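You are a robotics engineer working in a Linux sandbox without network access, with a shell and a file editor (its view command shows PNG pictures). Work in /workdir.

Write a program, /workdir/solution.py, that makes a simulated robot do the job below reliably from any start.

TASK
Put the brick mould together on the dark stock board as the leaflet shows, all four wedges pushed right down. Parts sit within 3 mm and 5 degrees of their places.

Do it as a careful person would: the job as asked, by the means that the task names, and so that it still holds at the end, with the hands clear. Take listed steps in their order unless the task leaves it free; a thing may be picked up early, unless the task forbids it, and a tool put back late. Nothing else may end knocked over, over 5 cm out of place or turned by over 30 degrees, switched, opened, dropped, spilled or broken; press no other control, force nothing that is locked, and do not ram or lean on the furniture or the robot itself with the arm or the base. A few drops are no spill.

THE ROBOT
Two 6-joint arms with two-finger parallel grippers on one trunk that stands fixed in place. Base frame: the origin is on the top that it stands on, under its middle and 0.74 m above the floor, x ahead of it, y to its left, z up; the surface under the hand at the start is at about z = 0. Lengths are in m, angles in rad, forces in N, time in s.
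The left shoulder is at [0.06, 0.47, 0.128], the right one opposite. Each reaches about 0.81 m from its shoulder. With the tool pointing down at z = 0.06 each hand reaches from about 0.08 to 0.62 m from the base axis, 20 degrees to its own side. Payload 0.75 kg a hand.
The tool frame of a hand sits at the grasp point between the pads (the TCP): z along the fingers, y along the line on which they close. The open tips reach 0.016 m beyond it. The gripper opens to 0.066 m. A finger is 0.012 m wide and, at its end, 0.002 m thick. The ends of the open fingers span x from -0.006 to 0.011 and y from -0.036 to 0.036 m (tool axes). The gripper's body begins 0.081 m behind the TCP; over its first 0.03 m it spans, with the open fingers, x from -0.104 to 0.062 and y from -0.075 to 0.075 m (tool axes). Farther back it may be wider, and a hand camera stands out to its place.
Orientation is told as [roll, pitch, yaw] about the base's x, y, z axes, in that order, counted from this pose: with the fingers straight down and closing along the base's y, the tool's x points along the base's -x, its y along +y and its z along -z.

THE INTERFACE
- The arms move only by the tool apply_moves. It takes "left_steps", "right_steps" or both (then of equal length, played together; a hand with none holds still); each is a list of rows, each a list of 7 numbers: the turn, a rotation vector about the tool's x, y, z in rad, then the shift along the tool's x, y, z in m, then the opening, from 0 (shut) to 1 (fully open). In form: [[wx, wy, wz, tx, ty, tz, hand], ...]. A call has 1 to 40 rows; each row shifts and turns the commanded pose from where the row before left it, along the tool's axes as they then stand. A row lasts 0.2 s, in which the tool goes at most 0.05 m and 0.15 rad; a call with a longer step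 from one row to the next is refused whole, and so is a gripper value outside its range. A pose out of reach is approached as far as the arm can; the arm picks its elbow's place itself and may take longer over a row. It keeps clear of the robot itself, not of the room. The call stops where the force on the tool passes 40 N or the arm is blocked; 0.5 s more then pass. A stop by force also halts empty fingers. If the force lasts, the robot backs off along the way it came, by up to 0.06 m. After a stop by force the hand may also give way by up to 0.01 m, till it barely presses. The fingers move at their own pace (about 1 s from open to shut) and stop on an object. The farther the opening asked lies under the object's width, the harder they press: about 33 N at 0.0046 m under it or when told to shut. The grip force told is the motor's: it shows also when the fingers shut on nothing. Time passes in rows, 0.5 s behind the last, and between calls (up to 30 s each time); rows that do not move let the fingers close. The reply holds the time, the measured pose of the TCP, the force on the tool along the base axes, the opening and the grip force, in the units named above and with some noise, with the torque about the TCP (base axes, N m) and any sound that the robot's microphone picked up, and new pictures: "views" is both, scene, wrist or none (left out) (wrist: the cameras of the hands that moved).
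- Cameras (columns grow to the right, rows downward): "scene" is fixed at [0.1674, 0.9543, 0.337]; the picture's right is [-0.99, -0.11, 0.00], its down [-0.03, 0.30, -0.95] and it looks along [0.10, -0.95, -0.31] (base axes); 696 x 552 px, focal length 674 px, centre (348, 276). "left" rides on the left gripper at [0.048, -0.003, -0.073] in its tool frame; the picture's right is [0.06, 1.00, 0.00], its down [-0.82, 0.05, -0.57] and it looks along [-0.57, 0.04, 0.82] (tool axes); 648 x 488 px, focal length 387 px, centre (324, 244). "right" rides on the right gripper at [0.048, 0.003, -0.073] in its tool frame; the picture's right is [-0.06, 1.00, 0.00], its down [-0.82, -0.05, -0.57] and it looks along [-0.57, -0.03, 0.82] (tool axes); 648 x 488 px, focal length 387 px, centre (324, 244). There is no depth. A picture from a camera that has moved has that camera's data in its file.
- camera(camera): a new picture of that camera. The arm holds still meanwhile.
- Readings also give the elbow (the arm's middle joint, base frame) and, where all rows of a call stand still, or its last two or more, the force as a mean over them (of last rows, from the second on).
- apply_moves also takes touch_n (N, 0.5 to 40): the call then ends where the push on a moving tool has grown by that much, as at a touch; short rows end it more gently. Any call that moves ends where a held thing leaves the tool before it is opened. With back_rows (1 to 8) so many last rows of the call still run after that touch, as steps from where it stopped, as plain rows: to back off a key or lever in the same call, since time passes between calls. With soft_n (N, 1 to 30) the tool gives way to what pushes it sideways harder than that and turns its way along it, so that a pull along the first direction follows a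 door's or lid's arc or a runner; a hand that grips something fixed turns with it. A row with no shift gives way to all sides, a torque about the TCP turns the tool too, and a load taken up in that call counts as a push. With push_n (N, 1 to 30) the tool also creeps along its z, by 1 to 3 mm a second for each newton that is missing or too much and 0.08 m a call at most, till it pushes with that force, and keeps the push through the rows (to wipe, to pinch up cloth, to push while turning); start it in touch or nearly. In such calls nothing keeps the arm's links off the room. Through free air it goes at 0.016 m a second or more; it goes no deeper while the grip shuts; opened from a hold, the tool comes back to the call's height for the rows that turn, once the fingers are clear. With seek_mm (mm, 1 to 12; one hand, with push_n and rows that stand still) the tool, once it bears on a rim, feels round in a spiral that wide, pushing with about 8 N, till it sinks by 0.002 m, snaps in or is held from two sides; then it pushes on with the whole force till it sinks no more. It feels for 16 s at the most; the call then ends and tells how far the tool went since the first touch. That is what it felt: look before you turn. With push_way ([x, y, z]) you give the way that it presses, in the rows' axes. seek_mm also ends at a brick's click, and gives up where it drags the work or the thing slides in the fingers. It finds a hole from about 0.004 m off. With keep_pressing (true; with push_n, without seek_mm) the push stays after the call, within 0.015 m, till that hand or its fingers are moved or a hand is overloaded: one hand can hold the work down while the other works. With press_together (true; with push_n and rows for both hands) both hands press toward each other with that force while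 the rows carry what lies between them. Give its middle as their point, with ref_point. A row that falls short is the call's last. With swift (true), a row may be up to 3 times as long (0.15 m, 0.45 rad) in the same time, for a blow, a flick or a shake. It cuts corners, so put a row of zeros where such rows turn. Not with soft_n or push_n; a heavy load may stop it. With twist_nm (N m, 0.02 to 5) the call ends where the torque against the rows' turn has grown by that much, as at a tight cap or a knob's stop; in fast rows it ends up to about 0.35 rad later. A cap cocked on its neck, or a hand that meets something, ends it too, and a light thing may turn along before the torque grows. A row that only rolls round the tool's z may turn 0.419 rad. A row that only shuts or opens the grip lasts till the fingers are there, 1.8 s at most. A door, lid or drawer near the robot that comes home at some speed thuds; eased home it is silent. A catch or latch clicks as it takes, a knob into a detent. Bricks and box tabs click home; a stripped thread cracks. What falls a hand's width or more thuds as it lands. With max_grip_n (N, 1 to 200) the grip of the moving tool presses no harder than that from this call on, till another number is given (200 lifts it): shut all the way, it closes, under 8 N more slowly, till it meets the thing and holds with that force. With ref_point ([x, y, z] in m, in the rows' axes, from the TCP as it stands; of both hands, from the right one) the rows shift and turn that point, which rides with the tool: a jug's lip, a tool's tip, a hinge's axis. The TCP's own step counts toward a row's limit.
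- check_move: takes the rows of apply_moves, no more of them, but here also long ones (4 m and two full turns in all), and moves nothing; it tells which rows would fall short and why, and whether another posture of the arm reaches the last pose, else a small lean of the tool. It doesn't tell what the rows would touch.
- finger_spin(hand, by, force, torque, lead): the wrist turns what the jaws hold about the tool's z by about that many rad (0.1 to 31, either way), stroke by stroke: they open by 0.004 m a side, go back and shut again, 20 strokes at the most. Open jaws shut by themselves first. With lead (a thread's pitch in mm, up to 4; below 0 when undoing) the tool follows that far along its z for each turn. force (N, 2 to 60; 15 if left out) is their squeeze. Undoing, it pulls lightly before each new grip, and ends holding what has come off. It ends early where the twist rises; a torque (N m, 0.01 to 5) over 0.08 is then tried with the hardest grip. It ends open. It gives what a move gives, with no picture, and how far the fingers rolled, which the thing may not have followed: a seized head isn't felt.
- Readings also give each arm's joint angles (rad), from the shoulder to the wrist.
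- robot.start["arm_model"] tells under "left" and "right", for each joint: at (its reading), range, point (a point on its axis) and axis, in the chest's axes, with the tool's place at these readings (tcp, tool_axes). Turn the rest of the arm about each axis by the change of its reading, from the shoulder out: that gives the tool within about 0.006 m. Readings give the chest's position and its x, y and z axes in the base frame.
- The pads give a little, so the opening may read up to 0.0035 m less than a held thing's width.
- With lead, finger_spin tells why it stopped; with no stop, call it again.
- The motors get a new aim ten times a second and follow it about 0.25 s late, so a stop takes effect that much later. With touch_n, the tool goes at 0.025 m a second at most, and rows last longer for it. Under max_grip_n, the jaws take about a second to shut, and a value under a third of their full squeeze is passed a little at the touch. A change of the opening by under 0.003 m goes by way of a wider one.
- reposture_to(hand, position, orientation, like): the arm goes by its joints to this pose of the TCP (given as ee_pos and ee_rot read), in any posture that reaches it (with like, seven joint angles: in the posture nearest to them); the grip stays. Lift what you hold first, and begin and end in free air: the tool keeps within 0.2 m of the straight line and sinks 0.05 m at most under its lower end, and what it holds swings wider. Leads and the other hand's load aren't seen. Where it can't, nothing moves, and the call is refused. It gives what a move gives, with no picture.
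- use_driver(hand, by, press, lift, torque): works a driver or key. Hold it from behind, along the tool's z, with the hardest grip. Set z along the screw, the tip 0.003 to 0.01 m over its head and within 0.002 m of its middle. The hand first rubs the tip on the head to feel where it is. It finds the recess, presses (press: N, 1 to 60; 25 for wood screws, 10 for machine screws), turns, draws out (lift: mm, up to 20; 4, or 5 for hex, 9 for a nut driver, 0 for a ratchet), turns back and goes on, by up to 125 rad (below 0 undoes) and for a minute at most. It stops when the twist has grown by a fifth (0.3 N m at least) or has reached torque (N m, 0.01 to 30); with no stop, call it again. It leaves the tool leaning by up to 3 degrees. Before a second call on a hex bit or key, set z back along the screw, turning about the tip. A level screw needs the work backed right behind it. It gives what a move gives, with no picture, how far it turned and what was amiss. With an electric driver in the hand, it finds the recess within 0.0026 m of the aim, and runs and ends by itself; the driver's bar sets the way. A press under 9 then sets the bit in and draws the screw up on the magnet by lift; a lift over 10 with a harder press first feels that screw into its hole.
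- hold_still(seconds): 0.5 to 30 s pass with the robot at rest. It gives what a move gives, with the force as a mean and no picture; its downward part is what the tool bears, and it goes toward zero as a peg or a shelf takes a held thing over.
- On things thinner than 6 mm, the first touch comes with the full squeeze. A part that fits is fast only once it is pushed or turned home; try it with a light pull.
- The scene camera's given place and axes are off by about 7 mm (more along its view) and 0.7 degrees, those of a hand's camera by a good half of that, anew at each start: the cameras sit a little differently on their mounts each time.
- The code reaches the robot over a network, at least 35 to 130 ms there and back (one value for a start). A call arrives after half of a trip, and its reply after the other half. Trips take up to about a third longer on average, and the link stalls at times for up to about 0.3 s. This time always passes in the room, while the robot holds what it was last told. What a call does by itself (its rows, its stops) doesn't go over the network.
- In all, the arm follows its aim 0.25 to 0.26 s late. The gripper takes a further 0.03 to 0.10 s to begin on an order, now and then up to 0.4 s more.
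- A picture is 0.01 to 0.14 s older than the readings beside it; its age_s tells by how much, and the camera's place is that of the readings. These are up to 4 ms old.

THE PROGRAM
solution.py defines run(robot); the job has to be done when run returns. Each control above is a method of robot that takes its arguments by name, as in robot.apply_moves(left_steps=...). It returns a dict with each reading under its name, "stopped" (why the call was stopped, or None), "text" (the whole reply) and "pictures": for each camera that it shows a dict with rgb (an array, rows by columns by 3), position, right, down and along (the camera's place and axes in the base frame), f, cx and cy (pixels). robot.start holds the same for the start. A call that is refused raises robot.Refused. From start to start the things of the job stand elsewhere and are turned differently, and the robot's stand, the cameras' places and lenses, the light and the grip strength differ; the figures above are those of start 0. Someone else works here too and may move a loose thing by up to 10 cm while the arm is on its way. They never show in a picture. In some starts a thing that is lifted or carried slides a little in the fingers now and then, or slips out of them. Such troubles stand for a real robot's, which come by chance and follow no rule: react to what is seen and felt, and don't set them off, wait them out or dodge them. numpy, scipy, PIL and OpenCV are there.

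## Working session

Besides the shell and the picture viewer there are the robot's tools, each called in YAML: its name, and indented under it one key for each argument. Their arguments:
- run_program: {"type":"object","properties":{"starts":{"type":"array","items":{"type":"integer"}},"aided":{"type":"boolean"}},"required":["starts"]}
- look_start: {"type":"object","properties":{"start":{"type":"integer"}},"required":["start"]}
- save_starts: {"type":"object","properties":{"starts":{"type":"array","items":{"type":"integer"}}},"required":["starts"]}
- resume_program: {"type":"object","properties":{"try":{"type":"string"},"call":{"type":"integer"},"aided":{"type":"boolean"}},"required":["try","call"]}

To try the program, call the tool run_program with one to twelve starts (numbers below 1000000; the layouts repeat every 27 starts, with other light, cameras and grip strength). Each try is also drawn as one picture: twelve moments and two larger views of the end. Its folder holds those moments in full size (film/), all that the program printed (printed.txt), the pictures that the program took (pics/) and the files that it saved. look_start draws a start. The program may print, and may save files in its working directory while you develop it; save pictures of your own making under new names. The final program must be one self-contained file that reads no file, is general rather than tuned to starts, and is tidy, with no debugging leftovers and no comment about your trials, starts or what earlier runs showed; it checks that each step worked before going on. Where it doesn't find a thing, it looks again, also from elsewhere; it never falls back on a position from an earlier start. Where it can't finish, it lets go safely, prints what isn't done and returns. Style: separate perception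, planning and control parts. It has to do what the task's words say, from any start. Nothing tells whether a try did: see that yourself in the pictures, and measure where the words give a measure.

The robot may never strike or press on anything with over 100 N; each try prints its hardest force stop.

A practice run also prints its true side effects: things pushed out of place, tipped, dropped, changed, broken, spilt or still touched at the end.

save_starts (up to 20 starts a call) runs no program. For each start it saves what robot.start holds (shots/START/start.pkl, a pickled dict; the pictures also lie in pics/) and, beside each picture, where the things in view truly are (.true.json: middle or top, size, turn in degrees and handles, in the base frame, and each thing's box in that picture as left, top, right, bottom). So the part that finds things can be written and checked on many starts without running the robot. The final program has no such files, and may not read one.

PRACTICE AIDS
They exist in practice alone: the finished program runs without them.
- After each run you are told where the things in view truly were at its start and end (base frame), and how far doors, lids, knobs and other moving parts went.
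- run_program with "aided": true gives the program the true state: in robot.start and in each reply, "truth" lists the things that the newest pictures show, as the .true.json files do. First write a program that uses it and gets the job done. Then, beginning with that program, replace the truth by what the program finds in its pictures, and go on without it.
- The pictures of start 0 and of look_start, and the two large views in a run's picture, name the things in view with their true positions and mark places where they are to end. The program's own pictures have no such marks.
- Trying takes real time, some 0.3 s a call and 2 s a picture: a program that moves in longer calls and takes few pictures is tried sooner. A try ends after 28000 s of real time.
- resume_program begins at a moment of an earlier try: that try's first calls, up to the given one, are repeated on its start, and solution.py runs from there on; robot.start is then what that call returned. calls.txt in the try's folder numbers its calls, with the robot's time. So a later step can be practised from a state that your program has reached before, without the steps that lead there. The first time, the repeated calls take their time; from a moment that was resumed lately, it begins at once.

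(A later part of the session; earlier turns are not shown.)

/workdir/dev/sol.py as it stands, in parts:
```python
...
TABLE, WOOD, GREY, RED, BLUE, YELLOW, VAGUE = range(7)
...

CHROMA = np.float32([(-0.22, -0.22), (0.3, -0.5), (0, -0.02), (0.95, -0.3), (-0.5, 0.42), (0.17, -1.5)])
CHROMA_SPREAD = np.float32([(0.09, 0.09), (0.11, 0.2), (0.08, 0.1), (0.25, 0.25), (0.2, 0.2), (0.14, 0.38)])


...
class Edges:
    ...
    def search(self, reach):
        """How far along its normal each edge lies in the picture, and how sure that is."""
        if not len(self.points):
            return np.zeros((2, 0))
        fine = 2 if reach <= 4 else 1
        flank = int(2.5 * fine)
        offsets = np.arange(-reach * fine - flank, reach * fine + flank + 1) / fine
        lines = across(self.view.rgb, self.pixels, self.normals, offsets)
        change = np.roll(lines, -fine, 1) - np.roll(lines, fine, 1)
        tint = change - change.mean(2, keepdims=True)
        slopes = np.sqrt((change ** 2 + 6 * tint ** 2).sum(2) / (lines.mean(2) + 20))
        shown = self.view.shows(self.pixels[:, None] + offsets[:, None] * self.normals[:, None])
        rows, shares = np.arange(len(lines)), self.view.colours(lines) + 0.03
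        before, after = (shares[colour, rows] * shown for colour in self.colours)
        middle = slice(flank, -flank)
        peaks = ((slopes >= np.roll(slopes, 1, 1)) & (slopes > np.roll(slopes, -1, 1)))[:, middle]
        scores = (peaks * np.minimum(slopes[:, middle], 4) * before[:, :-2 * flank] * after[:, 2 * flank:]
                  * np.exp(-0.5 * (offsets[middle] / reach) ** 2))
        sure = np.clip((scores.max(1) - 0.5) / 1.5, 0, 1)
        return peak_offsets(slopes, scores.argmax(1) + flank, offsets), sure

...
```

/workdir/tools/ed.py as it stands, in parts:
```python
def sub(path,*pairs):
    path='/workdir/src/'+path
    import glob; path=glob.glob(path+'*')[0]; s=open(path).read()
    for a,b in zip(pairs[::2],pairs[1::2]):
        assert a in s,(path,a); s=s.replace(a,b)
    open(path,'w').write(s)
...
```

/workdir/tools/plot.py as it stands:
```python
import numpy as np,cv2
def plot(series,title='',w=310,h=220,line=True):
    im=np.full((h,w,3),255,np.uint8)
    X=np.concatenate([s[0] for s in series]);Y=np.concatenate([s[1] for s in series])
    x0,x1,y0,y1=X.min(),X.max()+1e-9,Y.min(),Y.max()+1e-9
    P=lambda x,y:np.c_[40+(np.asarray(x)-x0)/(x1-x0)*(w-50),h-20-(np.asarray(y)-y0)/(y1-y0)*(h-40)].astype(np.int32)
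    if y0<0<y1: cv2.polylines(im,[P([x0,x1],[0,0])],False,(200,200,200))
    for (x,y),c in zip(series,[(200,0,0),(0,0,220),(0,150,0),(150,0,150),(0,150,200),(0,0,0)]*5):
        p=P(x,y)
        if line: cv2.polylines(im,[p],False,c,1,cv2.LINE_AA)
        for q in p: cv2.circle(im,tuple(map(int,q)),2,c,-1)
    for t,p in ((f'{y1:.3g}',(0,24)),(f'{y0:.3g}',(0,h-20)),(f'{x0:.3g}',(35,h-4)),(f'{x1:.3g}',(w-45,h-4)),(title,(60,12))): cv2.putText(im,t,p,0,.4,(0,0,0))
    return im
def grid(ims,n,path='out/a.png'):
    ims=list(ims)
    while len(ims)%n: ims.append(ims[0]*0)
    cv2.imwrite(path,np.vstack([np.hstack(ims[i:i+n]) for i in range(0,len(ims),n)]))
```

```bash
cd /workdir && cat src/m4_plan.py src/m5_control.py
```

```text
# ======================================================================================
# Planning: the parts' places, clearance, grips, and routes
# ======================================================================================

BONE_RADIUS = 0.06


def clearance(scene, arm, postures, gap, load=None, ignored=()):
    """The least distance of the arm, its hand and its load (a shape and a grip) from all else."""
    tools = [arm.calibration.tool(q) for q in postures]
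    bodies = [(hand_shape(round(gap / MM)), tools)]
    if load:
        bodies.append((load[0], [tool @ load[1] for tool in tools]))
    obstacles = [thing for thing in scene.things if thing not in ignored] + [arm.partner.body]
    spikes = np.vstack([thing.corners for thing in obstacles])
    bones = [arm.linkage.bones(q) for q in postures]
    every_bone = np.vstack(bones)
    gaps = [scene.room(every_bone) - BONE_RADIUS]
    gaps += [thing.distance(every_bone, 2 * BONE_RADIUS) - BONE_RADIUS
             for thing in obstacles if thing.kind != "foot"]
    for shape, frames in bodies:
        points = np.vstack([moved(frame, shape.outline) for frame in frames])
        gaps += [points[:, 2].min(), scene.room(points), *(thing.distance(points) for thing in obstacles),
                 shape.distance(np.vstack([moved(inverse(frame), spikes) for frame in frames]))]
    if load:
        own = np.vstack([moved(inverse(frame), points[:7]) for frame, points in zip(bodies[1][1], bones)])
        gaps.append(load[0].distance(own, 2 * BONE_RADIUS) - BONE_RADIUS)
    return min(gaps)


@functools.cache
def grips(kind):
    """The ways to hold a part: its pose in the tool's axes, and by how much the hand leans."""
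    part, options = PARTS[kind], []
    for lean in np.radians([k for k in range(-80, 81, 5) if k % 10 == 0 or 20 < abs(k) < 50]):
        for turn in np.arange(0, 2 * np.pi, np.pi / max(2, part.symmetry) * 2):
            height = part.grip_height + 3 * MM * abs(np.sin(lean)) * (kind == "frog")
            grip = pose(PAD) @ inverse(tool_pose((0, 0, height), pitch=lean, yaw=turn))
            outline = moved(grip, SHAPES[kind].outline)
            if hand_shape(FULL_GAP / MM).solid_distances(outline)[:, -len(BODY_HULLS):].min() > 4 * MM:
                options.append((grip, abs(lean)))
    return options


def column_cost(scene, arm, tool, height, gap, ignored=()):
    """How awkward it is to come straight down to a tool pose from this height; inf if impossible."""
    postures = [arm.calibration.joints(raised(tool, h)) for h in (0, 7 * MM, height / 2, height)]
    slack = min(arm.linkage.slack(q) for q in postures)
    if slack < 0.03:
        return np.inf
    above = clearance(scene, arm, postures[1:], gap, ignored=ignored)
    if above < 2 * MM or clearance(scene, arm, postures[:1], gap, ignored=ignored) < 0.5 * MM:
        return np.inf
    return 0.25 / slack + (max(0, 9 * MM - above) / (2 * MM)) ** 2


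def pick_height(thing):
    """How far a part is lifted, which is also from how far above the hand first looks at it."""
    return max(0.105 - thing.outline[:, 2].min(), 0.04)


def hover_height(kind):
    return {"frog": 0.04, "side": 0.055, "yoke": 0.055}.get(kind, PARTS[kind].entry + 0.018)


def turned_seats(kind, seat):
    symmetry = PARTS[kind].symmetry
    return [nudged(seat, (0, 0, 0, 0, 0, 2 * np.pi * k / symmetry)) for k in range(symmetry)]


def seat_cost(scene, arm, kind, seat, grip, ignored):
    return column_cost(scene, arm, seat @ inverse(grip), hover_height(kind),
                       PARTS[kind].width + 0.01, ignored)


Transfer = collections.namedtuple("Transfer", "cost arm thing grip place")
NO_TRANSFER = Transfer(np.inf, None, None, None, None)


def pick_options(scene, arms, thing):
    """Each arm and grip with which a thing can be taken, as (cost, arm, grip), the best first."""
    options = [(4 * lean ** 2 + column_cost(scene, arm, thing.pose @ inverse(grip), pick_height(thing),
                                            PARTS[thing.kind].opening, [thing]), arm, grip)
               for arm in arms for grip, lean in grips(thing.kind)]
    return sorted((option for option in options if option[0] < np.inf), key=lambda option: option[0])


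def best_transfer(scene, thing, options, place, seat):
    best = NO_TRANSFER
    for cost, arm, grip in options:
        if cost < best.cost:
            cost += min(seat_cost(scene, arm, thing.kind, turned, grip, [thing])
                        for turned in turned_seats(thing.kind, seat))
            if cost < best.cost:
                best = Transfer(cost, arm, thing, grip, place)
    return best


def plan_transfers(scene, arms, kind):
    """The loose parts of a kind shared out among the free places, the easiest transfer first."""
    table = []
    for thing in (thing for thing in scene.loose if thing.kind == kind):
        options = pick_options(scene, arms, thing)
        table.append([best_transfer(scene, thing, options, place, scene.seat(place))
                      for place in scene.free_places(kind)])
    if not table:
        return []
    pairs = linear_sum_assignment([[min(transfer.cost, 1e3) for transfer in row] for row in table])
    return sorted((table[row][column] for row, column in zip(*pairs)), key=lambda transfer: transfer.cost)


def joint_path(arm, corners, stride):
    """Postures along straight lines in joint space, starting and ending gently.

    From one to the next the tool goes about a stride at most, or turns by three times as much.
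    """
    fine = np.vstack([corners[:1]] + [np.linspace(a, b, 9)[1:] for a, b in zip(corners, corners[1:])])
    tools = [arm.linkage.tool(q) for q in fine]
    steps = np.array([difference(a, b) for a, b in zip(tools, tools[1:])])
    lengths = np.maximum(np.linalg.norm(steps[:, :3], axis=1), np.linalg.norm(steps[:, 3:], axis=1) / 3.3)
    marks = np.r_[0, np.cumsum(np.maximum(lengths, np.abs(np.diff(fine, axis=0)).max(1) / 5) + 1e-9)]
    count = int(marks[-1] / stride) + 4
    paces = np.minimum(np.minimum(np.arange(count) + 0.7, np.arange(count)[::-1] + 0.5) / 3, 1)
    stops = np.cumsum(paces) / paces.sum() * marks[-1]
    return list(np.array([np.interp(stops, marks, joint) for joint in fine.T]).T)


def plan_route(scene, arm, goal, gap, load=None):
    """The corners of a way through joint space that keeps clear of everything, or None."""
    ignored = [arm.held]
    ends = clearance(scene, arm, [arm.q, goal], gap, load, ignored)
    wanted, chance = min(0.022, ends - 2 * MM), np.random.default_rng(0)
    best = (min(6 * MM, ends - 4 * MM), None)
    for attempt in range(90):
        vias = []
        for share in ((), (0.5,), (0.2, 0.8))[attempt and 1 + attempt % 2]:
            middle = arm.q + share * (goal - arm.q)
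            middle[5] += chance.normal() * attempt / 100
            shift = np.r_[chance.normal(size=2) * attempt * MM, 0.015 + chance.random() * (0.03 + attempt * MM)]
            vias.append(arm.linkage.joints(shifted(arm.linkage.tool(middle), shift)))
        if all(arm.linkage.slack(q) > 0.03 for q in vias):
            corners = [arm.q, *vias, goal]
            free = clearance(scene, arm, joint_path(arm, corners, 0.025), gap, load, ignored)
            if free >= wanted:
                return corners
            best = max(best, (free, corners), key=lambda option: option[0])
    return best[1]


def between_pads(measured, planned):
    """A grip as the closing pads leave it: of its departure from the plan, the part in their plane."""
    slip = difference(pose(PAD), measured @ inverse(planned) @ pose(PAD))
    return nudged(pose(PAD), slip * (1, 0, 1, 0, 1, 0)) @ pose(-PAD) @ planned


def nearest_seat(kind, seat, frame):
    return min(turned_seats(kind, seat), key=lambda turned: abs(wrapped(yaw_of(turned) - yaw_of(frame))))


def sideways_miss(thing, seat):
    """How far the lower corners of a part are from lying over their places."""
    lower = thing.shape.corners[thing.shape.corners[:, 2] < 5 * MM]
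    return np.linalg.norm((moved(thing.pose, lower) - moved(seat, lower))[:, :2], axis=1).max()
# ======================================================================================
# Control: following paths with soft joints, gripping, taking pictures
# ======================================================================================


class Setback(Exception):
    """A step went wrong in a way that calls for a fresh look."""


def read_tool(reply, hand):
    return tool_pose(reply[f"{hand}_ee_pos"], *reply[f"{hand}_ee_rot"])


def read_mount(reply, hand):
    """The camera's nominal pose on the gripper."""
    picture = reply["pictures"][hand]
    axes = np.array([picture["right"], picture["down"], picture["along"]]).T
    camera = pose(picture["position"], Rotation.from_matrix(axes).as_matrix())
    return inverse(read_tool(reply, hand)) @ camera


class Arm:
    """One arm's state, and the lead by which its commands make up for sag and friction."""

    FRICTION = np.array([2, 13, 6, 0.5, 2.5, 2.5]) * 1e-3

    def __init__(self, hand, start):
        self.hand, self.partner = hand, None
        self.linkage = Linkage(start["arm_model"][hand], np.array(start["chest position"]))
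        self.calibration = Calibration(self.linkage, read_mount(start, hand))
        self.aim = read_tool(start, hand)
        self.q = self.linkage.joints(self.aim)
        self.gap, self.opening = start[f"{hand}_finger_gap"], FULL_GAP
        self.way, self.bias = np.array([0.0, 1, 1, 0, 0, 0]), np.zeros(6)
        self.held, self.grip = None, None

    @property
    def tool(self):
        return self.calibration.tool(self.q)

    @property
    def body(self):
        return Thing("hand", self.tool, hand_shape(FULL_GAP / MM))

    @property
    def load(self):
        return self.held and (self.held.shape, self.grip)

    def own_side(self, q):
        """A posture given for the left arm, mirrored if this is the right one."""
        return np.array(q) * (1 if self.hand == "left" else np.array([-1, 1, 1, -1, 1, -1]))

    def hulls(self):
        """Sets of points whose convex hulls cover the arm."""
        _, elbow, wrist = self.linkage.chain(self.q)
        block = box(1, 1, (-1, 1)) * 0.045
        return ([moved(self.tool, points) for points in finger_hulls(self.gap) + [c * MM for c in BODY_HULLS]]
                + [np.vstack([elbow + block, joint + block]) for joint in (wrist, self.linkage.shoulder)])

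    def lead(self, q):
        upper, fore = np.sin(q[1]), np.sin(q[1] + q[2])
        sag = np.array([0, 0.018 * upper + 0.0125 * fore, 0.008 * fore, 0, 0, 0])
        return self.bias - sag + self.FRICTION * self.way

    def rows(self, path):
        """The rows that take the arm through these postures; None stands for a still row."""
        rows, last = [], self.q.copy()
        for q in path:
            step = np.zeros(6)
            if q is not None:
                moving = np.abs(q - last) > 6e-4
                self.way[moving], last[moving] = np.sign(q - last)[moving], q[moving]
                step = difference(self.aim, self.linkage.tool(q + self.lead(q)))
                excess = max(1, np.linalg.norm(step[:3]) / 0.049, np.linalg.norm(step[3:]) / 0.148)
                step = (step / excess).round(4)
                self.aim = nudged(self.aim, step)
            rows.append([*step[3:].tolist(), *step[:3].tolist(), round(min(1.0, self.opening / FULL_GAP), 4)])
        return rows

    def note(self, reply):
        self.q = self.linkage.joints(read_tool(reply, self.hand))
        self.gap = reply[f"{self.hand}_finger_gap"]
        if self.held:
            self.held.pose = self.tool @ self.grip

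    def learn(self):
        """Takes into the lead what the arm, at rest in free air, trails its command by."""
        miss = self.linkage.joints(self.aim) - self.q - self.lead(self.q)
        self.bias = np.clip(self.bias + 0.8 * miss, -0.03, 0.03)


class Rig:
    """Both arms, and the calls that move them."""

    def __init__(self, robot):
        self.robot = robot
        self.arms = left, right = [Arm(hand, robot.start) for hand in HANDS]
        left.partner, right.partner = right, left

    def follow(self, paths, look=False, free=True, **options):
        """Moves each arm through its postures; free tells that nothing is to be touched."""
        length = max(map(len, paths.values())) + look
        for first in range(0, length, 40):
            count = min(40, length - first)
            steps = {f"{arm.hand}_steps": arm.rows((path + [None] * length)[first:first + count])
                     for arm, path in paths.items()}
            if look and first + count == length:
                options["views"] = "wrist"
            reply = self.robot.apply_moves(**steps, **options)
            for arm in self.arms:
                arm.note(reply)
            if reply["stopped"] or options.get("push_n"):
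                for arm in paths:
                    arm.aim = read_tool(reply, arm.hand)
            if reply["stopped"]:
                raise Setback(reply["stopped"])
            for arm in paths if free else ():
                arm.learn()
        return reply

    @staticmethod
    def shot(arm, reply):
        return Shot(arm.calibration, reply["pictures"][arm.hand], arm.q, arm.gap, arm.partner.hulls())

    def look(self, arm):
        return View(self.shot(arm, self.follow({arm: []}, look=True, free=False)))

    def line(self, arm, tool, stride, free=True):
        """Moves the tool straight to a pose."""
        start = arm.tool
        step = difference(start, tool)
        count = max(3, int(max(np.linalg.norm(step[:3]), np.linalg.norm(step[3:]) / 3.3) / stride) + 1)
        path = [arm.calibration.joints(blend(start, tool, (k + 1) / count)) for k in range(count)]
        if min(map(arm.linkage.slack, path)) < -0.06:
            raise Setback("a pose is out of reach")
        self.follow({arm: path}, free=free)

    def steer(self, arm, tool, key, stride=4 * MM, free=True):
        """Like line, but leaves a tiny turn undone and brings the key point home by a shift alone."""
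        if np.linalg.norm(difference(arm.tool, tool)[3:]) < 0.005:
            tool = shifted(arm.tool, moved(tool, key) - moved(arm.tool, key))
        self.line(arm, tool, stride, free)

    def set_fingers(self, arm, opening):
        arm.opening = opening
        self.follow({arm: [None] * 3}, free=False)
```

```bash
cd /workdir && cat src/m6_job.py dev/devhooks.py tools/build.py tools/ed.py tools/replay.py
```

```text
# ======================================================================================
# The job
# ======================================================================================

# Postures of the left arm; the right one mirrors them. Together they see the whole table.
SURVEY = [(-1.02, 0.02, 0.95, 0, 2.02, 0.5), (-0.77, 0.28, 0.8, 0, 1.51, 1.77), (0.1, 0.09, 0.89, 0, 1.93, 2.51),
          (-0.26, 0.1, 0.84, 0, 2.08, 1.19), (0.19, -0.38, 1.62, 0, 2.06, 0.25),
          (-0.47, -0.48, 1.69, 0, 1.99, -1.02), (-0.07, 0.55, 0.42, 0, 2.0, -2.46)]
PARKED = (0, -0.25, 1.5, 0, 1.89, 0)
BRISK, CAREFUL, SLOW, CREEPING = 0.03, 0.02, 0.01, 0.003


class Job:
    def __init__(self, robot):
        self.rig = Rig(robot)
        self.arms = self.rig.arms
        self.scene = Scene([arm.linkage.shoulder for arm in self.arms])

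    def survey(self):
        """Both arms picture the whole table, and the scene is brought up to date."""
        shots = []
        for arm in self.arms:
            arm.opening = FULL_GAP
            arm.calibration.slop = np.zeros(6)
        for posture in SURVEY:
            paths = {arm: joint_path(arm, [arm.q, arm.own_side(posture)], 0.04) for arm in self.arms}
            reply = self.rig.follow(paths, look=True)
            shots += [self.rig.shot(arm, reply) for arm in self.arms]
        self.rig.follow({arm: joint_path(arm, [arm.q, arm.own_side(PARKED)], 0.04) for arm in self.arms})
        if not self.scene.board:
            for arm in self.arms:
                calibration = arm.calibration
                pictures = [shot.picture for shot in shots if shot.calibration is calibration]
                calibration.mount = find_mount(pictures, arm.gap, calibration.mount)
                calibration.colour_cast = colour_cast(pictures)
        views = [View(shot) for shot in shots]
        if not self.scene.board and not find_board(views, self.scene):
            raise Setback("the board is not to be seen")
        take_stock(views, self.scene)
        DEV.surveyed(self, views)  #DEV

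    def travel(self, arm, goal):
        """Takes the arm to a posture by a way that keeps clear of everything."""
        corners = plan_route(self.scene, arm, goal, max(arm.gap, arm.opening), arm.load)
        if corners is None:
            raise Setback("no clear way was found")
        self.rig.follow({arm: joint_path(arm, corners, CAREFUL if arm.held else BRISK)})
        if not arm.held:
            arm.calibration.slop = np.zeros(6)

    def park(self, arm):
        if np.abs(arm.q - arm.own_side(PARKED)).max() > 0.1:
            self.travel(arm, arm.own_side(PARKED))

    def sight(self, arm, thing, slop, reaches):
        """Measures a loose thing from where the arm is, and notices what has been moved."""
        view, before = self.rig.look(arm), thing.pose
        share = register(view, self.scene, slop, reaches, thing, leeway(thing, self.scene.things))
        lost = set(strays(view, self.scene)) | ({thing} if share < 0.5 else set())
        DEV.saw(self, "sight", arm, view, thing, before, share)  #DEV
        if lost:
            self.scene.loose = [other for other in self.scene.loose if other not in lost]
            find_missing([view], self.scene, before[:2, 3] - 0.25, before[:2, 3] + 0.25, 0.6)
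            raise Setback("something has been moved")

    def sight_held(self, arm, slop, reaches):
        """Measures how the part sits in the fingers, and where the hand is."""
        view, before = self.rig.look(arm), arm.held.pose
        share = register(view, self.scene, slop, reaches, arm.held, GRIPPED, carried=True)
        DEV.saw(self, "held", arm, view, arm.held, before, share)  #DEV
        if share < 0.4:
            raise Setback("the part in the hand is not to be seen")
        arm.grip = inverse(arm.tool) @ arm.held.pose

    def pick(self, arm, thing, grip):
        part = PARTS[thing.kind]

        def above(height):
            return raised(thing.pose @ inverse(grip), height)

        self.park(arm.partner)
        arm.opening = part.opening
        self.travel(arm, arm.calibration.joints(above(pick_height(thing))))
        self.sight(arm, thing, MOVED_ARM, (12, 8, 4, 3))
        tips_clear = thing.corners[:, 2].max() - moved(above(0), PAD)[2] + 0.02
        self.rig.line(arm, above(tips_clear), SLOW)
        self.sight(arm, thing, STEADY_ARM, (8, 4, 3))
        for height in (10 * MM, 4 * MM, 0):
            self.rig.steer(arm, above(height), PAD, 5 * MM)
            if arm.tool[2, 3] - above(height)[2, 3] > 5 * MM:
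                raise Setback("the fingers met something on the way down")
        print("   grasp miss", (difference(arm.tool, above(0)) * 1e3).round(1))  #DEV
        self.rig.set_fingers(arm, 0)
        print("   gap", arm.gap)  #DEV
        if not -5 * MM < arm.gap - part.width < 2 * MM:
            raise Setback(f"the fingers did not close on the {thing.kind}")
        arm.held, arm.grip = thing, between_pads(inverse(arm.tool) @ thing.pose, grip)
        self.rig.line(arm, raised(arm.tool, pick_height(thing)), SLOW)
        self.sight_held(arm, MOVED_ARM, (12, 8, 4, 3))

    def align(self, arm, seat, entry):
        """Brings the held part over its seat in short downward steps, which friction upsets least."""
        key = moved(arm.grip, arm.held.shape.low * UP)
        for attempt in range(3):
            if attempt:
                self.rig.line(arm, raised(seat @ inverse(arm.grip), entry + 22 * MM), SLOW)
            for height in (13, 10, 7, 4):
                self.rig.steer(arm, raised(seat @ inverse(arm.grip), entry + height * MM), key)
                miss = sideways_miss(arm.held, seat)
                print(f"   align {attempt} {height} miss {miss * 1e3:.1f} dz {(arm.held.pose[2, 3] - seat[2, 3] - entry) * 1e3 - height:.1f}")  #DEV
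                if height < 10 and miss < 0.8 * MM + 0.2 * MM * attempt:
                    return

    def lower(self, arm, seat, entry):
        """Lets the held part down into its seat. Tells whether it got there."""
        key = moved(arm.grip, arm.held.shape.low * UP)
        for height in [*np.arange(entry - 7 * MM, 6 * MM, -0.02), -3 * MM]:
            self.rig.steer(arm, raised(seat @ inverse(arm.grip), height), key, CREEPING, free=False)
            left = arm.held.pose[2, 3] - seat[2, 3]
            print(f"   lower {height * 1e3:.0f} at {left * 1e3:.1f} miss {sideways_miss(arm.held, seat) * 1e3:.1f}", DEV.force(arm))  #DEV
            if left > max(height + 4 * MM, 2 * MM):
                return False
        return True

    def let_go(self, arm, rise):
        thing = arm.held
        self.rig.line(arm, arm.tool, SLOW, free=False)
        arm.held = None
        self.rig.set_fingers(arm, min(FULL_GAP, PARTS[thing.kind].width + 0.014))
        self.rig.line(arm, raised(arm.tool, rise), SLOW)

    def put(self, arm, place):
        thing = arm.held
        kind, entry = thing.kind, PARTS[thing.kind].entry
        seat = min(turned_seats(kind, self.scene.seat(place)),
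                   key=lambda turned: seat_cost(self.scene, arm, kind, turned, arm.grip, [thing]))
        self.travel(arm, arm.calibration.joints(raised(seat @ inverse(arm.grip), hover_height(kind))))
        self.sight_held(arm, MOVED_ARM, (12, 8, 4, 3))
        for _ in range(4):
            seat = nearest_seat(kind, self.scene.seat(place), thing.pose)
            self.rig.line(arm, raised(seat @ inverse(arm.grip), entry + 17 * MM), SLOW)
            self.sight_held(arm, STEADY_ARM, (6, 4, 3))
            seat = nearest_seat(kind, self.scene.seat(place), thing.pose)
            self.align(arm, seat, entry)
            if self.lower(arm, seat, entry):
                break
        else:
            raise Setback(f"the {kind} will not go in")
        self.let_go(arm, 0.07)
        thing.pose = seat
        view = self.rig.look(arm)
        share = register(view, self.scene, MOVED_ARM, (8, 4, 3), thing, LET_GO)
        DEV.saw(self, "placed", arm, view, thing, seat, share)  #DEV
        if share < 0.4 or sideways_miss(thing, seat) > 4 * MM:
            raise Setback(f"the {kind} is not in its place")
        self.scene.loose.remove(thing)
        self.scene.placed[place] = thing

    def run(self):
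        self.survey()
        for kind in PARTS:
            while self.scene.free_places(kind):
                plan = plan_transfers(self.scene, self.arms, kind)[0]
                print(f"{kind} {plan.arm.hand} {plan.place} lean {np.degrees(np.pi - tilt_of(plan.grip)):.0f} cost {plan.cost:.1f} t {DEV.time()}")  #DEV
                self.pick(plan.arm, plan.thing, plan.grip)
                self.put(plan.arm, plan.place)
        for arm in self.arms:
            self.park(arm)


def run(robot):
    robot = DEV.wrap(robot)  #DEV
    try:
        Job(robot).run()
    except Setback as setback:
        print("Not done:", setback)
import numpy as np,cv2,pickle,os,time as _t
from rec import Recorder
np.set_printoptions(precision=3,suppress=True,linewidth=200)
G=None; last={}; N=[0,0]; OUT='.'; DRAW=True
def g():
    if G is not None: return G
    import sol; return vars(sol)
class Spy(Recorder):
    def __getattr__(s,n):
        f=Recorder.__getattr__(s,n)
        def call(**k):
            r=f(**k); N[0]+=1; last.update({a:b for a,b in r.items() if a!='pictures'})
            if r.get('stopped'): print('   STOP',N[0],r['stopped'])
            return r
        return call
class Replay:
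    class Refused(Exception): pass
    def __init__(s,log): s.log=[x for x in log if x[0]!='note']; s.start=s.log[0][2]; s.i=0
    def __getattr__(s,n):
        def call(**k):
            s.i+=1
            if s.i>=len(s.log): raise SystemExit('log ends')
            r=s.log[s.i][2]; N[0]+=1; last.update({a:b for a,b in r.items() if a!='pictures'})
            if r.get('stopped'): print('   STOP',N[0],r['stopped'])
            return r
        return call
def wrap(robot):
    N[:]=0,0; last.clear()
    return robot if isinstance(robot,Replay) else Spy(robot)
def time(): return f"{last.get('t',0):.0f} call {N[0]} cpu {_t.process_time():.0f}"
def force(arm): return np.array(last[arm.hand+'_ft_force'])
def draw(v,things,sc=1,wanted=None):
    im=np.clip(v.rgb[:,:,::-1]*np.where(v.hidden[...,None],.6,1),0,255).astype(np.uint8)
    im=cv2.resize(im,None,fx=sc,fy=sc,interpolation=cv2.INTER_CUBIC if sc>1 else cv2.INTER_AREA).copy()
    if things:
        e=g()['Edges'](v,things,wanted or things); off,w=e.search(3)
        for u,o,ww in zip(e.pixels,off,w):
            cv2.circle(im,tuple(((u+.5)*sc*4-2).round().astype(int)),3,(0,255,0) if ww>.1 and abs(o)<1.2 else (0,255,255) if ww>.1 else (255,0,255),-1,cv2.LINE_AA,2)
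    return im
def surveyed(job,views):
    S=g(); sc=job.scene
    print('survey',time(),{k:sc.missing(k) for k in S['STOCK'] if sc.missing(k)},'leaflet',[t.pose[:2,3] for t in sc.leaflets],'board',sc.board.pose[:2,3])
    print('  ',' '.join(f"{t.kind}({t.centre[0]:.3f},{t.centre[1]:.3f},{t.centre[2]:.3f})" for t in sc.loose))
    if DRAW:
        ims=[draw(v,sc.things,.6) for v in views]; ims+=[ims[0]*0]*(-len(ims)%4)
        cv2.imwrite(f'{OUT}/v{N[0]:03d}_survey.jpg',np.vstack([np.hstack(ims[i:i+4]) for i in range(0,len(ims),4)]))
def saw(job,tag,arm,view,thing,before,share):
    S=g(); d=S['difference'](before,thing.pose)*1e3
    print(f"   {tag} #{N[0]} {share:.2f} moved {d.round(1)} slop {(view.slop*1e3).round(1)}"+(f" grip {(S['difference'](S['inverse'](arm.grip)@S['pose'](S['PAD']),S['inverse'](thing.pose)@view.tool@S['pose'](S['PAD']))*1e3).round(1)}" if tag=='held' else ''))
    if DRAW:
        im=draw(view,job.scene.things); cv2.putText(im,f'{N[0]} {tag} {thing.kind} {share:.2f}',(5,478),0,.7,(255,255,255),2); cv2.imwrite(f'{OUT}/v{N[0]:03d}_{tag}.jpg',im)
import glob,sys,re
src='\n\n'.join(open(f).read().rstrip('\n')+'\n' for f in sorted(glob.glob('/workdir/src/m*.py')))
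open('/workdir/dev/sol.py','w').write(src+'\n\nimport devhooks as DEV\n')
final=''.join(l for l in src.splitlines(True) if not l.rstrip().endswith('#DEV'))
open('/workdir/dev/final.py','w').write(final)
if 'final' in sys.argv: open('/workdir/solution.py','w').write(final)
if 'dev' in sys.argv: open('/workdir/solution.py','w').write(src+'\n\nimport sys; sys.path.insert(0,"/workdir/dev"); import devhooks as DEV; DEV.S=sys.modules.get(__name__) or type("M",(),{})(); DEV.G=globals()\n')
print(final.count('\n'),'lines')
def sub(path,*pairs):
    path='/workdir/src/'+path
    import glob; path=glob.glob(path+'*')[0]; s=open(path).read()
    for a,b in zip(pairs[::2],pairs[1::2]):
        assert a in s,(path,a); s=s.replace(a,b)
    open(path,'w').write(s)
def cut(path,a,b,new):
    import glob; path=glob.glob('/workdir/src/'+path+'*')[0]
    s=open(path).read(); i=s.index(a); j=s.index(b,i) if b else len(s); open(path,'w').write(s[:i]+new+s[j:])
import sys,os; sys.path.insert(0,'/workdir/dev')
import sol,devhooks as DEV
from rec import load
DEV.OUT='/workdir/out/replay'; os.makedirs(DEV.OUT,exist_ok=True); os.system('rm -f /workdir/out/replay/*')
sol.run(DEV.Replay(load(sys.argv[1])))
```

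View /workdir/start0/pics/000_scene.png

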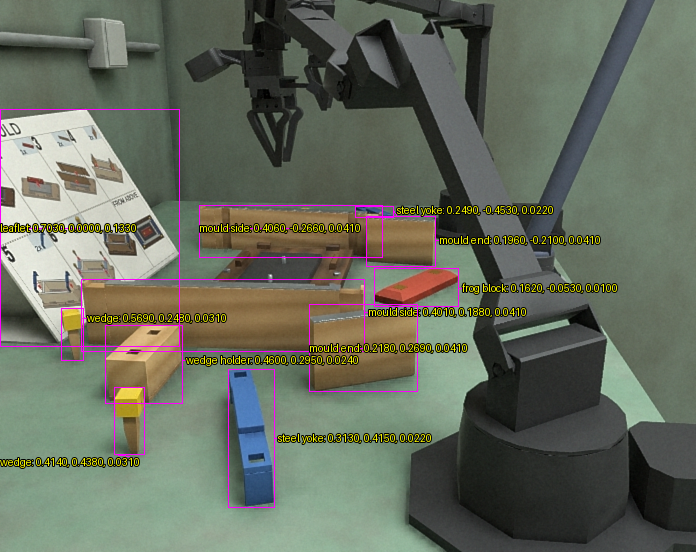

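```bash
cd /workdir && ls . runs tools dev out | head -120; cat dev/rec.py; cat tools/off.py | head -60
```

```text
.:
dev
out
pics
runs
shots
solution.py
src
start0
tools

dev:
__pycache__
devhooks.py
final.py
kin.py
rec.py
rig.py
sol.py
solids.py

out:
a.png
boards.pkl
cams.pkl
fing.pkl
fing2.pkl
layouts.png
poses4.pkl
replay
scene0.png
scene1.png
scene2.png
stage1_0.pkl
stage1_10.pkl
stage1_14.pkl
stage1_16.pkl
stage1_2.pkl
stage1_20.pkl
stage1_21.pkl
stage1_24.pkl
stage1_3.pkl
stage1_5.pkl
stage1_7.pkl
stage1_9.pkl
stage2_0.pkl
stage2_10.pkl
stage2_14.pkl
stage2_16.pkl
stage2_2.pkl
stage2_20.pkl
stage2_21.pkl
stage2_24.pkl
stage2_3.pkl
stage2_5.pkl
stage2_7.pkl
stage2_9.pkl
state.pkl

runs:
002_start1
004_start4
005_start4
006_start4
007_start4
008_start4
009_start0
009_start1
009_start2
009_start3
010_start0
010_start10
010_start14
010_start16
010_start2
010_start20
010_start21
010_start24
010_start3
010_start5
010_start7
010_start9
011_start12
011_start15
012_start18
012_start22
013_start1

tools:
an1.py
an2.py
an3.py
an4.py
build.py
bundle.py
bundle2.py
cover.py
crop.py
ed.py
fing0.py
fingerfit.py
fingerfit2.py
lag2.py
lag3.py
lag4.py
lag5.py
lagfit.py
layouts.py
mont.py
montage0.py
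odd.py
off.py
plot.py
rect.py
replay.py
show.py
t_b2.py
t_board.py
t_c.py
t_find.py
import pickle,time
class Recorder:
    def __init__(s,robot):
        s._r=robot; s.start=robot.start; s.Refused=robot.Refused; s._f=open('log.pkl','wb'); s._put(('start',{},robot.start))
    def _put(s,x): pickle.dump(x,s._f); s._f.flush()
    def note(s,tag,x): s._put(('note',tag,x))
    def __getattr__(s,n):
        def call(**k):
            r=getattr(s._r,n)(**k); s._put((n,k,r)); return r
        return call
def load(path):
    out=[]
    with open(path if path.endswith('.pkl') else path+'/log.pkl','rb') as f:
        while True:
            try: out.append(pickle.load(f))
            except (EOFError,pickle.UnpicklingError): return out
import sys,time,pickle,json; sys.path.insert(0,'/workdir/dev'); sys.path.insert(0,'/workdir/tools')
from sol import *
from rec import load
from plot import grid,plot
np.set_printoptions(precision=3,suppress=True,linewidth=170)
KIND={'frog block':('frog',0),'mould side':('side',180),'mould end':('end',90),'steel yoke':('yoke',90),'wedge':('wedge',0),'wedge holder':('holder',0),'leaflet':('leaflet',0)}
def truth(S):
    out=[]
    import glob
    for f in glob.glob(f'/workdir/shots/{S%27}/pics/000_*.true.json'):
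        for t in json.load(open(f))['things']:
            if t['name'] in KIND and not any(o['centre']==t['centre'] for o in out): out.append(t)
    return out
def survey_log(d,n=7):
    L=load(d); st=L[0][2]; shots={h:[] for h in HANDS}; last=None
    for name,k,r in L[1:]:
        if name=='apply_moves': last=r
        if name=='camera' and not last['stopped']:
            h=k['camera']
            if len(shots[h])<n: shots[h].append((r['pictures'][h],last))
    views=[]; cal={}
    for h in HANDS:
        link=Linkage(st['arm_model'][h],np.array(st['chest position'])); P=[p for p,r in shots[h]]
        nom=read_mount(st,h); c=cal[h]=Calibration(link,find_mount(P,shots[h][0][1][h+'_finger_gap'],nom)); c.colour_cast=colour_cast(P); c.nom=nom
        for p,r in shots[h]:
            v=View(p,c,link.joints(read_tool(r,h)),r[h+'_finger_gap']); v.hand=h; views.append(v)
    return st,cal,views
def draw(v,things,sc=1,wanted=None):
    im=np.clip(v.rgb[:,:,::-1]*np.where(v.hidden[...,None],.6,1),0,255).astype(np.uint8)
    im=cv2.resize(im,None,fx=sc,fy=sc,interpolation=cv2.INTER_CUBIC if sc>1 else cv2.INTER_AREA).copy()
    if things:
        e=Edges(v,things,wanted or things); off,w=e.search(3)
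        for u,o,ww in zip(e.pixels,off,w):
            cv2.circle(im,tuple(((u+.5)*sc*4-2).round().astype(int)),3,(0,255,0) if ww>.1 and abs(o)<1 else (0,255,255) if ww>.1 else (255,0,255),-1,cv2.LINE_AA,2)
    return im
LOGS=[f'/workdir/runs/010_start{s}' for s in (0,2,10,14,16,20,24,7,21,5,3,9)]
def compare(things,S,off=0):
    T=truth(S); out=[]
    for t in T:
        kind,dy=KIND[t['name']]
        if kind=='leaflet': dy=90
        c=[x for x in things if x.kind==kind]
        if not c: out.append(f'{kind}:MISSING'); continue
        x=min(c,key=lambda x:np.linalg.norm(x.centre-t['centre'])); d=(x.centre-t['centre'])*1e3-off
        per={'side':360,'wedge':90}.get(kind,180); e=np.degrees(wrapped(yaw_of(x.pose)-np.radians(t['yaw']+dy),np.radians(per)))
        bad=np.linalg.norm(d)>5 or abs(e)>(8 if kind=='wedge' else 3) or abs(np.degrees(tilt_of(x.pose))-t['tilt'])>5
        if bad: out.append(f"{kind}{t['centre']}:{d.round(0)} {e:.0f}deg tilt {np.degrees(tilt_of(x.pose)):.0f}/{t['tilt']}")
    return out
```

```bash
cd /workdir/tools && export OMP_NUM_THREADS=1 OPENBLAS_NUM_THREADS=1 && cat > /tmp/e.py <<'E'
import sys; sys.path.insert(0,'/workdir/tools')
from ed import *
sub('m3b','''CHROMA = np.float32([(-0.22, -0.22), (0.3, -0.5), (0, -0.02), (0.95, -0.3), (-0.5, 0.42), (0.17, -1.5)])
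CHROMA_SPREAD = np.float32([(0.09, 0.09), (0.11, 0.2), (0.08, 0.1), (0.25, 0.25), (0.2, 0.2), (0.14, 0.38)])
''','''CHROMA = np.float32([(-0.23, -0.22), (0.16, -0.45), (-0.07, -0.06), (0.75, -0.3), (-0.48, 0.35), (0.1, -1.35)])
CHROMA_SPREAD = np.float32([(0.07, 0.07), (0.11, 0.17), (0.06, 0.07), (0.2, 0.2), (0.18, 0.17), (0.14, 0.33)])
''','''        before, after = (shares[colour, rows] * shown for colour in self.colours)
''','''        shares[GREY] += 0.5 * shares[TABLE]  # steel mirrors the green room
        before, after = (shares[colour, rows] * shown for colour in self.colours)
''')
E
python3 /tmp/e.py && cd /workdir && python3 tools/build.py dev && time python3 tools/replay.py runs/013_start1
```

```text
1487 lines
board [0.332 0.07 ] [np.float64(0.86), np.float64(0.8)]
   cand leaflet 0.40 0.56 [0.62 0.   0.  ]
   cand end 0.32 0.57 [ 0.255 -0.245  0.   ]
survey 30 call 8 cpu 24 {} leaflet [array([0.625, 0.012])] board [0.331 0.07 ]
   side(0.282,-0.170,0.041) side(0.372,0.308,0.041) end(0.199,0.353,0.041) end(0.251,-0.239,0.041) holder(0.411,0.395,0.024) holder(0.412,-0.255,0.024) yoke(0.265,-0.361,0.021) yoke(0.091,0.236,0.021) frog(0.146,0.085,0.010) wedge(0.282,0.404,0.031) wedge(0.353,0.379,0.031) wedge(0.494,-0.285,0.031) wedge(0.499,-0.237,0.031)
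frog left ('frog', 0) lean 0 cost 0.8 t 30 call 8 cpu 26
   sight #10 0.96 moved [-0.3  0.   0.   0.   0.  -2.9] slop [ 1.3  0.3  0.2 -0.1 -0.9  0.7]
   sight #12 0.97 moved [-0.  -0.1 -0.   0.2 -0.4  0.3] slop [ 1.4  0.7 -0.1  0.7  2.3  0.7]
   grasp miss [-1.1 -0.5  0.2 -3.1 -1.5 -2.4]
   gap 0.0515
   held #18 0.95 moved [ 0.4  0.2  0.5 -4.8 -8.6  1.9] slop [ 1.4  1.  -1.2  7.6 -0.   1.9] grip [ 0.3 -0.  -0.5  2.1  6.3  3. ]
   held #20 0.95 moved [ 0.6 -0.6  0.7 13.5  6.9  3.5] slop [ 0.6  0.3 -1.5 -1.5  3.4 -0.8] grip [-0.1  0.   0.4  4.4 -3.6  0.9]
   held #22 0.96 moved [-0.3 -0.  -0.1 -1.7 -1.8  0.3] slop [ 0.9  0.2 -1.4 -0.9  1.5 -1.1] grip [-0.   0.   0.1 -1.1 -0.  -0. ]
   align 0 13 miss 0.7 dz 1.5
   align 0 10 miss 2.2 dz -3.4
   align 0 7 miss 1.4 dz 0.8
   align 0 4 miss 0.5 dz -1.6
   lower -3 at 0.8 miss 1.0 [-0.1 -1.2  7.8]
   placed #31 0.98 moved [0.1 0.1 1.7 9.6 2.6 0.2] slop [ 0.6 -0.3 -1.4 -1.5  1.5 -1. ]
side left ('side', 0) lean 0 cost 0.8 t 88 call 31 cpu 28
   sight #33 0.98 moved [-0.3  0.6  0.  -0.   0.1 -2.1] slop [-0.1  0.2 -0.6  1.6 -1.6 -0.3]
   sight #35 0.95 moved [ 0.1  0.2  0.  -0.  -0.   1.6] slop [-0.1  0.1 -1.  -1.5 -1.1 -0.9]
   grasp miss [-0.8  0.5 -0.9  6.8 -0.1  2.1]
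   gap 0.0177
   held #41 0.92 moved [-0.8  0.8 -1.4  0.7 15.4 -1.1] slop [ 0.  -0.7 -0.8 -0.3 -2.9 -1.4] grip [-0.   0.  -1.2  0.5 13.6 -1.6]log ends

real	0m29.140s
user	0m25.587s
sys	0m3.561s
```

```bash
cd /workdir && cat >> dev/devhooks.py <<'E'
import builtins
LOUD=False
def dprint(*a):
    s=' '.join(map(str,a))
    if LOUD: builtins.print(s); return
    with open(f'{OUT}/dev.txt','a') as f: f.write(s+'\n')
    if s.startswith(('Not done','Done','Setback')): builtins.print(s)
print=dprint
E
sed -i 's/DEV.G=globals()\\n/DEV.G=globals(); print=DEV.dprint\\n/' tools/build.py && sed -i 's/^DEV.OUT=/DEV.LOUD=True; DEV.OUT=/' tools/replay.py && python3 tools/build.py dev && tail -2 solution.py
```

```text
1487 lines

import sys; sys.path.insert(0,"/workdir/dev"); import devhooks as DEV; DEV.S=sys.modules.get(__name__) or type("M",(),{})(); DEV.G=globals(); print=DEV.dprint
```

run_program:
  starts: [1]
  aided: true

```text
start 1: the program crashed; ended at 187 s after 96 calls; force stops 0; side effects: none; picture: runs/014_start1/film.png
truly, at the start (base frame, m): frog block middle [0.145, 0.086, 0.01], turned 84.0 degrees; mould side middle [0.37, 0.307, 0.041], turned 1.0 degrees; mould end middle [0.198, 0.353, 0.041], turned -89.0 degrees; steel yoke middle [0.09, 0.235, 0.022], turned 89.0 degrees; wedge middle [0.28, 0.403, 0.031], turned 56.0 degrees; wedge middle [0.351, 0.378, 0.031], turned 23.0 degrees; mould side middle [0.281, -0.171, 0.041], turned -179.0 degrees; mould end middle [0.25, -0.24, 0.041], turned -115.0 degrees; steel yoke middle [0.263, -0.361, 0.022], turned -71.0 degrees; wedge middle [0.492, -0.285, 0.031], turned -143.0 degrees; wedge middle [0.497, -0.237, 0.031], turned -168.0 degrees; wedge holder middle [0.41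, 0.395, 0.024], turned -90.0 degrees; wedge holder middle [0.41, -0.255, 0.024], turned -90.0 degrees; leaflet middle [0.622, 0.012, 0.133], turned -86.0 degrees
truly, at the end (base frame, m): frog block middle [0.331, 0.07, 0.042], turned 90.0 degrees; mould side middle [0.393, 0.07, 0.061], turned -90.0 degrees; mould end middle [0.198, 0.353, 0.041], turned -89.0 degrees; steel yoke middle [0.09, 0.235, 0.022], turned 89.0 degrees; wedge middle [0.28, 0.403, 0.031], turned 56.0 degrees; wedge middle [0.351, 0.378, 0.031], turned 23.0 degrees; mould side middle [0.281, -0.171, 0.041], turned -179.0 degrees; mould end middle [0.25, -0.24, 0.041], turned -115.0 degrees; steel yoke middle [0.263, -0.361, 0.022], turned -71.0 degrees; wedge middle [0.492, -0.285, 0.031], turned -143.0 degrees; wedge middle [0.497, -0.237, 0.031], turned -168.0 degrees; leaflet middle [0.622, 0.012, 0.133], turned -86.0 degrees; wedge holder middle [0.41, -0.255, 0.024], turned -90.0 degrees; wedge holder middle [0.41, 0.395, 0.024], turned -90.0 degrees
Traceback (most recent call last):
  File "solution.py", line 1497, in run
    Job(robot).run()
    ~~~~~~~~~~~~~~^^
  File "solution.py", line 1487, in run
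    print(f"{kind} {plan.arm.hand} {plan.place} lean {np.degrees(np.pi - tilt_of(plan.grip)):.0f} cost {plan.cost:.1f} t {DEV.time()}")  #DEV
                    ^^^^^^^^^^^^^
AttributeError: 'NoneType' object has no attribute 'hand'
```

```bash
cd /workdir && tail -n +5 runs/014_start1/dev.txt; cat tools/mont.py | head -20; ls runs/014_start1
```

```text
   sight #10 0.96 moved [ 0.3 -0.   0.  -0.   0.  -3. ] slop [ 1.1  0.4  0.3  0.7 -0.5  1.7]
   sight #12 0.97 moved [-0.   0.1 -0.  -0.1  0.3 -0.1] slop [ 1.2  0.7 -0.1  1.5  2.3  1.7]
   grasp miss [-1.5 -0.4 -0.9  0.   0.8  0.9]
   gap 0.0515
   held #18 0.95 moved [-0.5 -0.1  0.4  2.9  8.8  1.6] slop [ 1.1  0.9 -1.1  7.7  0.9  0.5] grip [ 0.3 -0.  -0.6  3.3  7.4  0.3]
   held #20 0.93 moved [ -0.3   0.3   0.5 -13.7  -4.9   1.9] slop [ 0.6  0.4 -1.2 -2.5  2.5 -0.7] grip [-0.1  0.   0.4  3.6 -3.3  0.8]
   held #22 0.97 moved [ 0.4  0.1  0.3  0.3 -0.1  0.1] slop [ 0.9  0.3 -1.4 -1.9  2.2 -0.8] grip [-0.   0.   0.   0.3 -0.3 -0. ]
   align 0 13 miss 1.3 dz 1.5
   align 0 10 miss 1.5 dz -0.4
   align 0 7 miss 1.2 dz -1.6
   align 0 4 miss 1.5 dz 0.1
   align 1 13 miss 0.2 dz -0.4
   align 1 10 miss 1.2 dz -0.2
   align 1 7 miss 1.8 dz 0.5
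   align 1 4 miss 1.6 dz -0.6
   align 2 13 miss 2.3 dz 4.8
   align 2 10 miss 0.9 dz 4.9
   align 2 7 miss 1.2 dz 0.8
   lower -3 at 0.8 miss 1.0 [-0.1 -2.1 10.7]
   placed #40 0.97 moved [-0.6 -0.5  1.8 -9.5 -3.1  0.4] slop [ 0.5 -0.1 -1.1 -2.9  1.8 -1. ]
side left ('side', 0) lean 0 cost 0.8 t 104 call 40 cpu 31
   sight #42 0.98 moved [-0.3  0.6  0.  -0.   0.1 -1.6] slop [-0.2 -0.1 -0.7  1.5 -2.   1.2]
   sight #44 0.94 moved [ 0.1  0.3  0.  -0.  -0.   0.4] slop [-0.3  0.  -1.2 -1.4 -2.5 -0.5]
   grasp miss [ 0.7 -0.4 -0.5 -2.9  0.   1.4]
   gap 0.0177
   held #50 0.93 moved [-0.7  0.5 -1.7  1.8 15.6 -1.5] slop [ 0.  -0.4 -0.5 -0.5 -3.7 -0.8] grip [-0.  -0.  -1.  -0.9 14.3 -1.8]
   held #52 0.94 moved [  1.5  -1.2   1.1   2.1 -12.7   1.7] slop [ 0.7  1.1 -0.5  6.1 -0.7  0.2] grip [-0.   0.   1.1  4.5 -9.7  2.6]
   held #54 0.97 moved [-0.3  0.2  0.7 -2.2  1.7 -0.8] slop [ 0.5  0.7 -0.8  5.2 -1.8  0.5] grip [-0.   0.   0.4  1.3  0.6 -0.4]
   align 0 13 miss 1.0 dz -0.6
   align 0 10 miss 0.7 dz 2.2
   align 0 7 miss 1.5 dz 0.8
   align 0 4 miss 1.1 dz -1.1
   align 1 13 miss 0.6 dz -4.8
   align 1 10 miss 1.5 dz -4.2
   align 1 7 miss 1.1 dz 2.7
   align 1 4 miss 0.6 dz 2.1
   lower -3 at 6.8 miss 1.4 [ 4.1 -4.7 12.8]
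   held #66 0.93 moved [-1.   0.1 -2.2  5.2 12.4 -0.8] slop [ 0.2  0.8 -1.   4.6 -2.1  1.5] grip [-0.  -0.1 -2.4 -5.8 12.1  0. ]
   align 0 13 miss 1.7 dz 6.4
   align 0 10 miss 1.6 dz 2.8
   align 0 7 miss 1.6 dz 0.4
   align 0 4 miss 1.2 dz -0.8
   align 1 13 miss 2.7 dz 1.0
   align 1 10 miss 1.8 dz -5.0
   align 1 7 miss 2.2 dz -4.0
   align 1 4 miss 1.2 dz -0.6
   align 2 13 miss 1.2 dz -0.4
   align 2 10 miss 1.1 dz 1.9
   align 2 7 miss 1.0 dz 0.4
   lower -3 at 4.9 miss 1.2 [ 2.8 -2.6  1.8]
   held #82 0.93 moved [-1.  -0.2 -0.1 -0.8 15.4 -0.6] slop [ 0.3  0.9 -0.9  3.9 -1.8  2. ] grip [ 0.   0.  -0.   0.1 15.7 -0.1]
   align 0 13 miss 1.0 dz 5.1
   align 0 10 miss 2.3 dz 8.7
   align 0 7 miss 1.9 dz 1.9
   align 0 4 miss 1.1 dz -1.0
   align 1 13 miss 1.4 dz -1.5
   align 1 10 miss 1.2 dz -3.9
   align 1 7 miss 1.1 dz -2.6
   align 1 4 miss 0.4 dz 0.4
   lower -3 at 1.3 miss 1.3 [ 4.3 -4.5  0.7]
   placed #96 0.96 moved [ 1.8  1.   1.  16.  -6.   0.8] slop [ 0.5  1.7 -0.1  8.5 -3.5 -0.3]
import sys,pickle,cv2,numpy as np
log=pickle.load(open(sys.argv[1]+'/log.pkl','rb'))
idx=[int(x) for x in sys.argv[2].split(',')]
ims=[]
for i in idx:
    tag,c,r=log[i]
    for k,p in r['pictures'].items():
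        if k=='scene': continue
        im=p['rgb'][:,:,::-1].copy()
        cv2.putText(im,f'{i} {tag}',(5,480),0,.6,(255,255,255),1)
        ims.append(im)
while len(ims)%3: ims.append(ims[0]*0)
cv2.imwrite('out/a.png',np.vstack([np.hstack(ims[i:i+3]) for i in range(0,len(ims),3)]))
calls.txt
dev.txt
film
film.png
log.pkl
pics
printed.txt
solution.py
v008_survey.jpg
v010_sight.jpg
v012_sight.jpg
v018_held.jpg
v020_held.jpg
v022_held.jpg
v040_placed.jpg
v042_sight.jpg
v044_sight.jpg
v050_held.jpg
v052_held.jpg
v054_held.jpg
v066_held.jpg
v082_held.jpg
v096_placed.jpg
```

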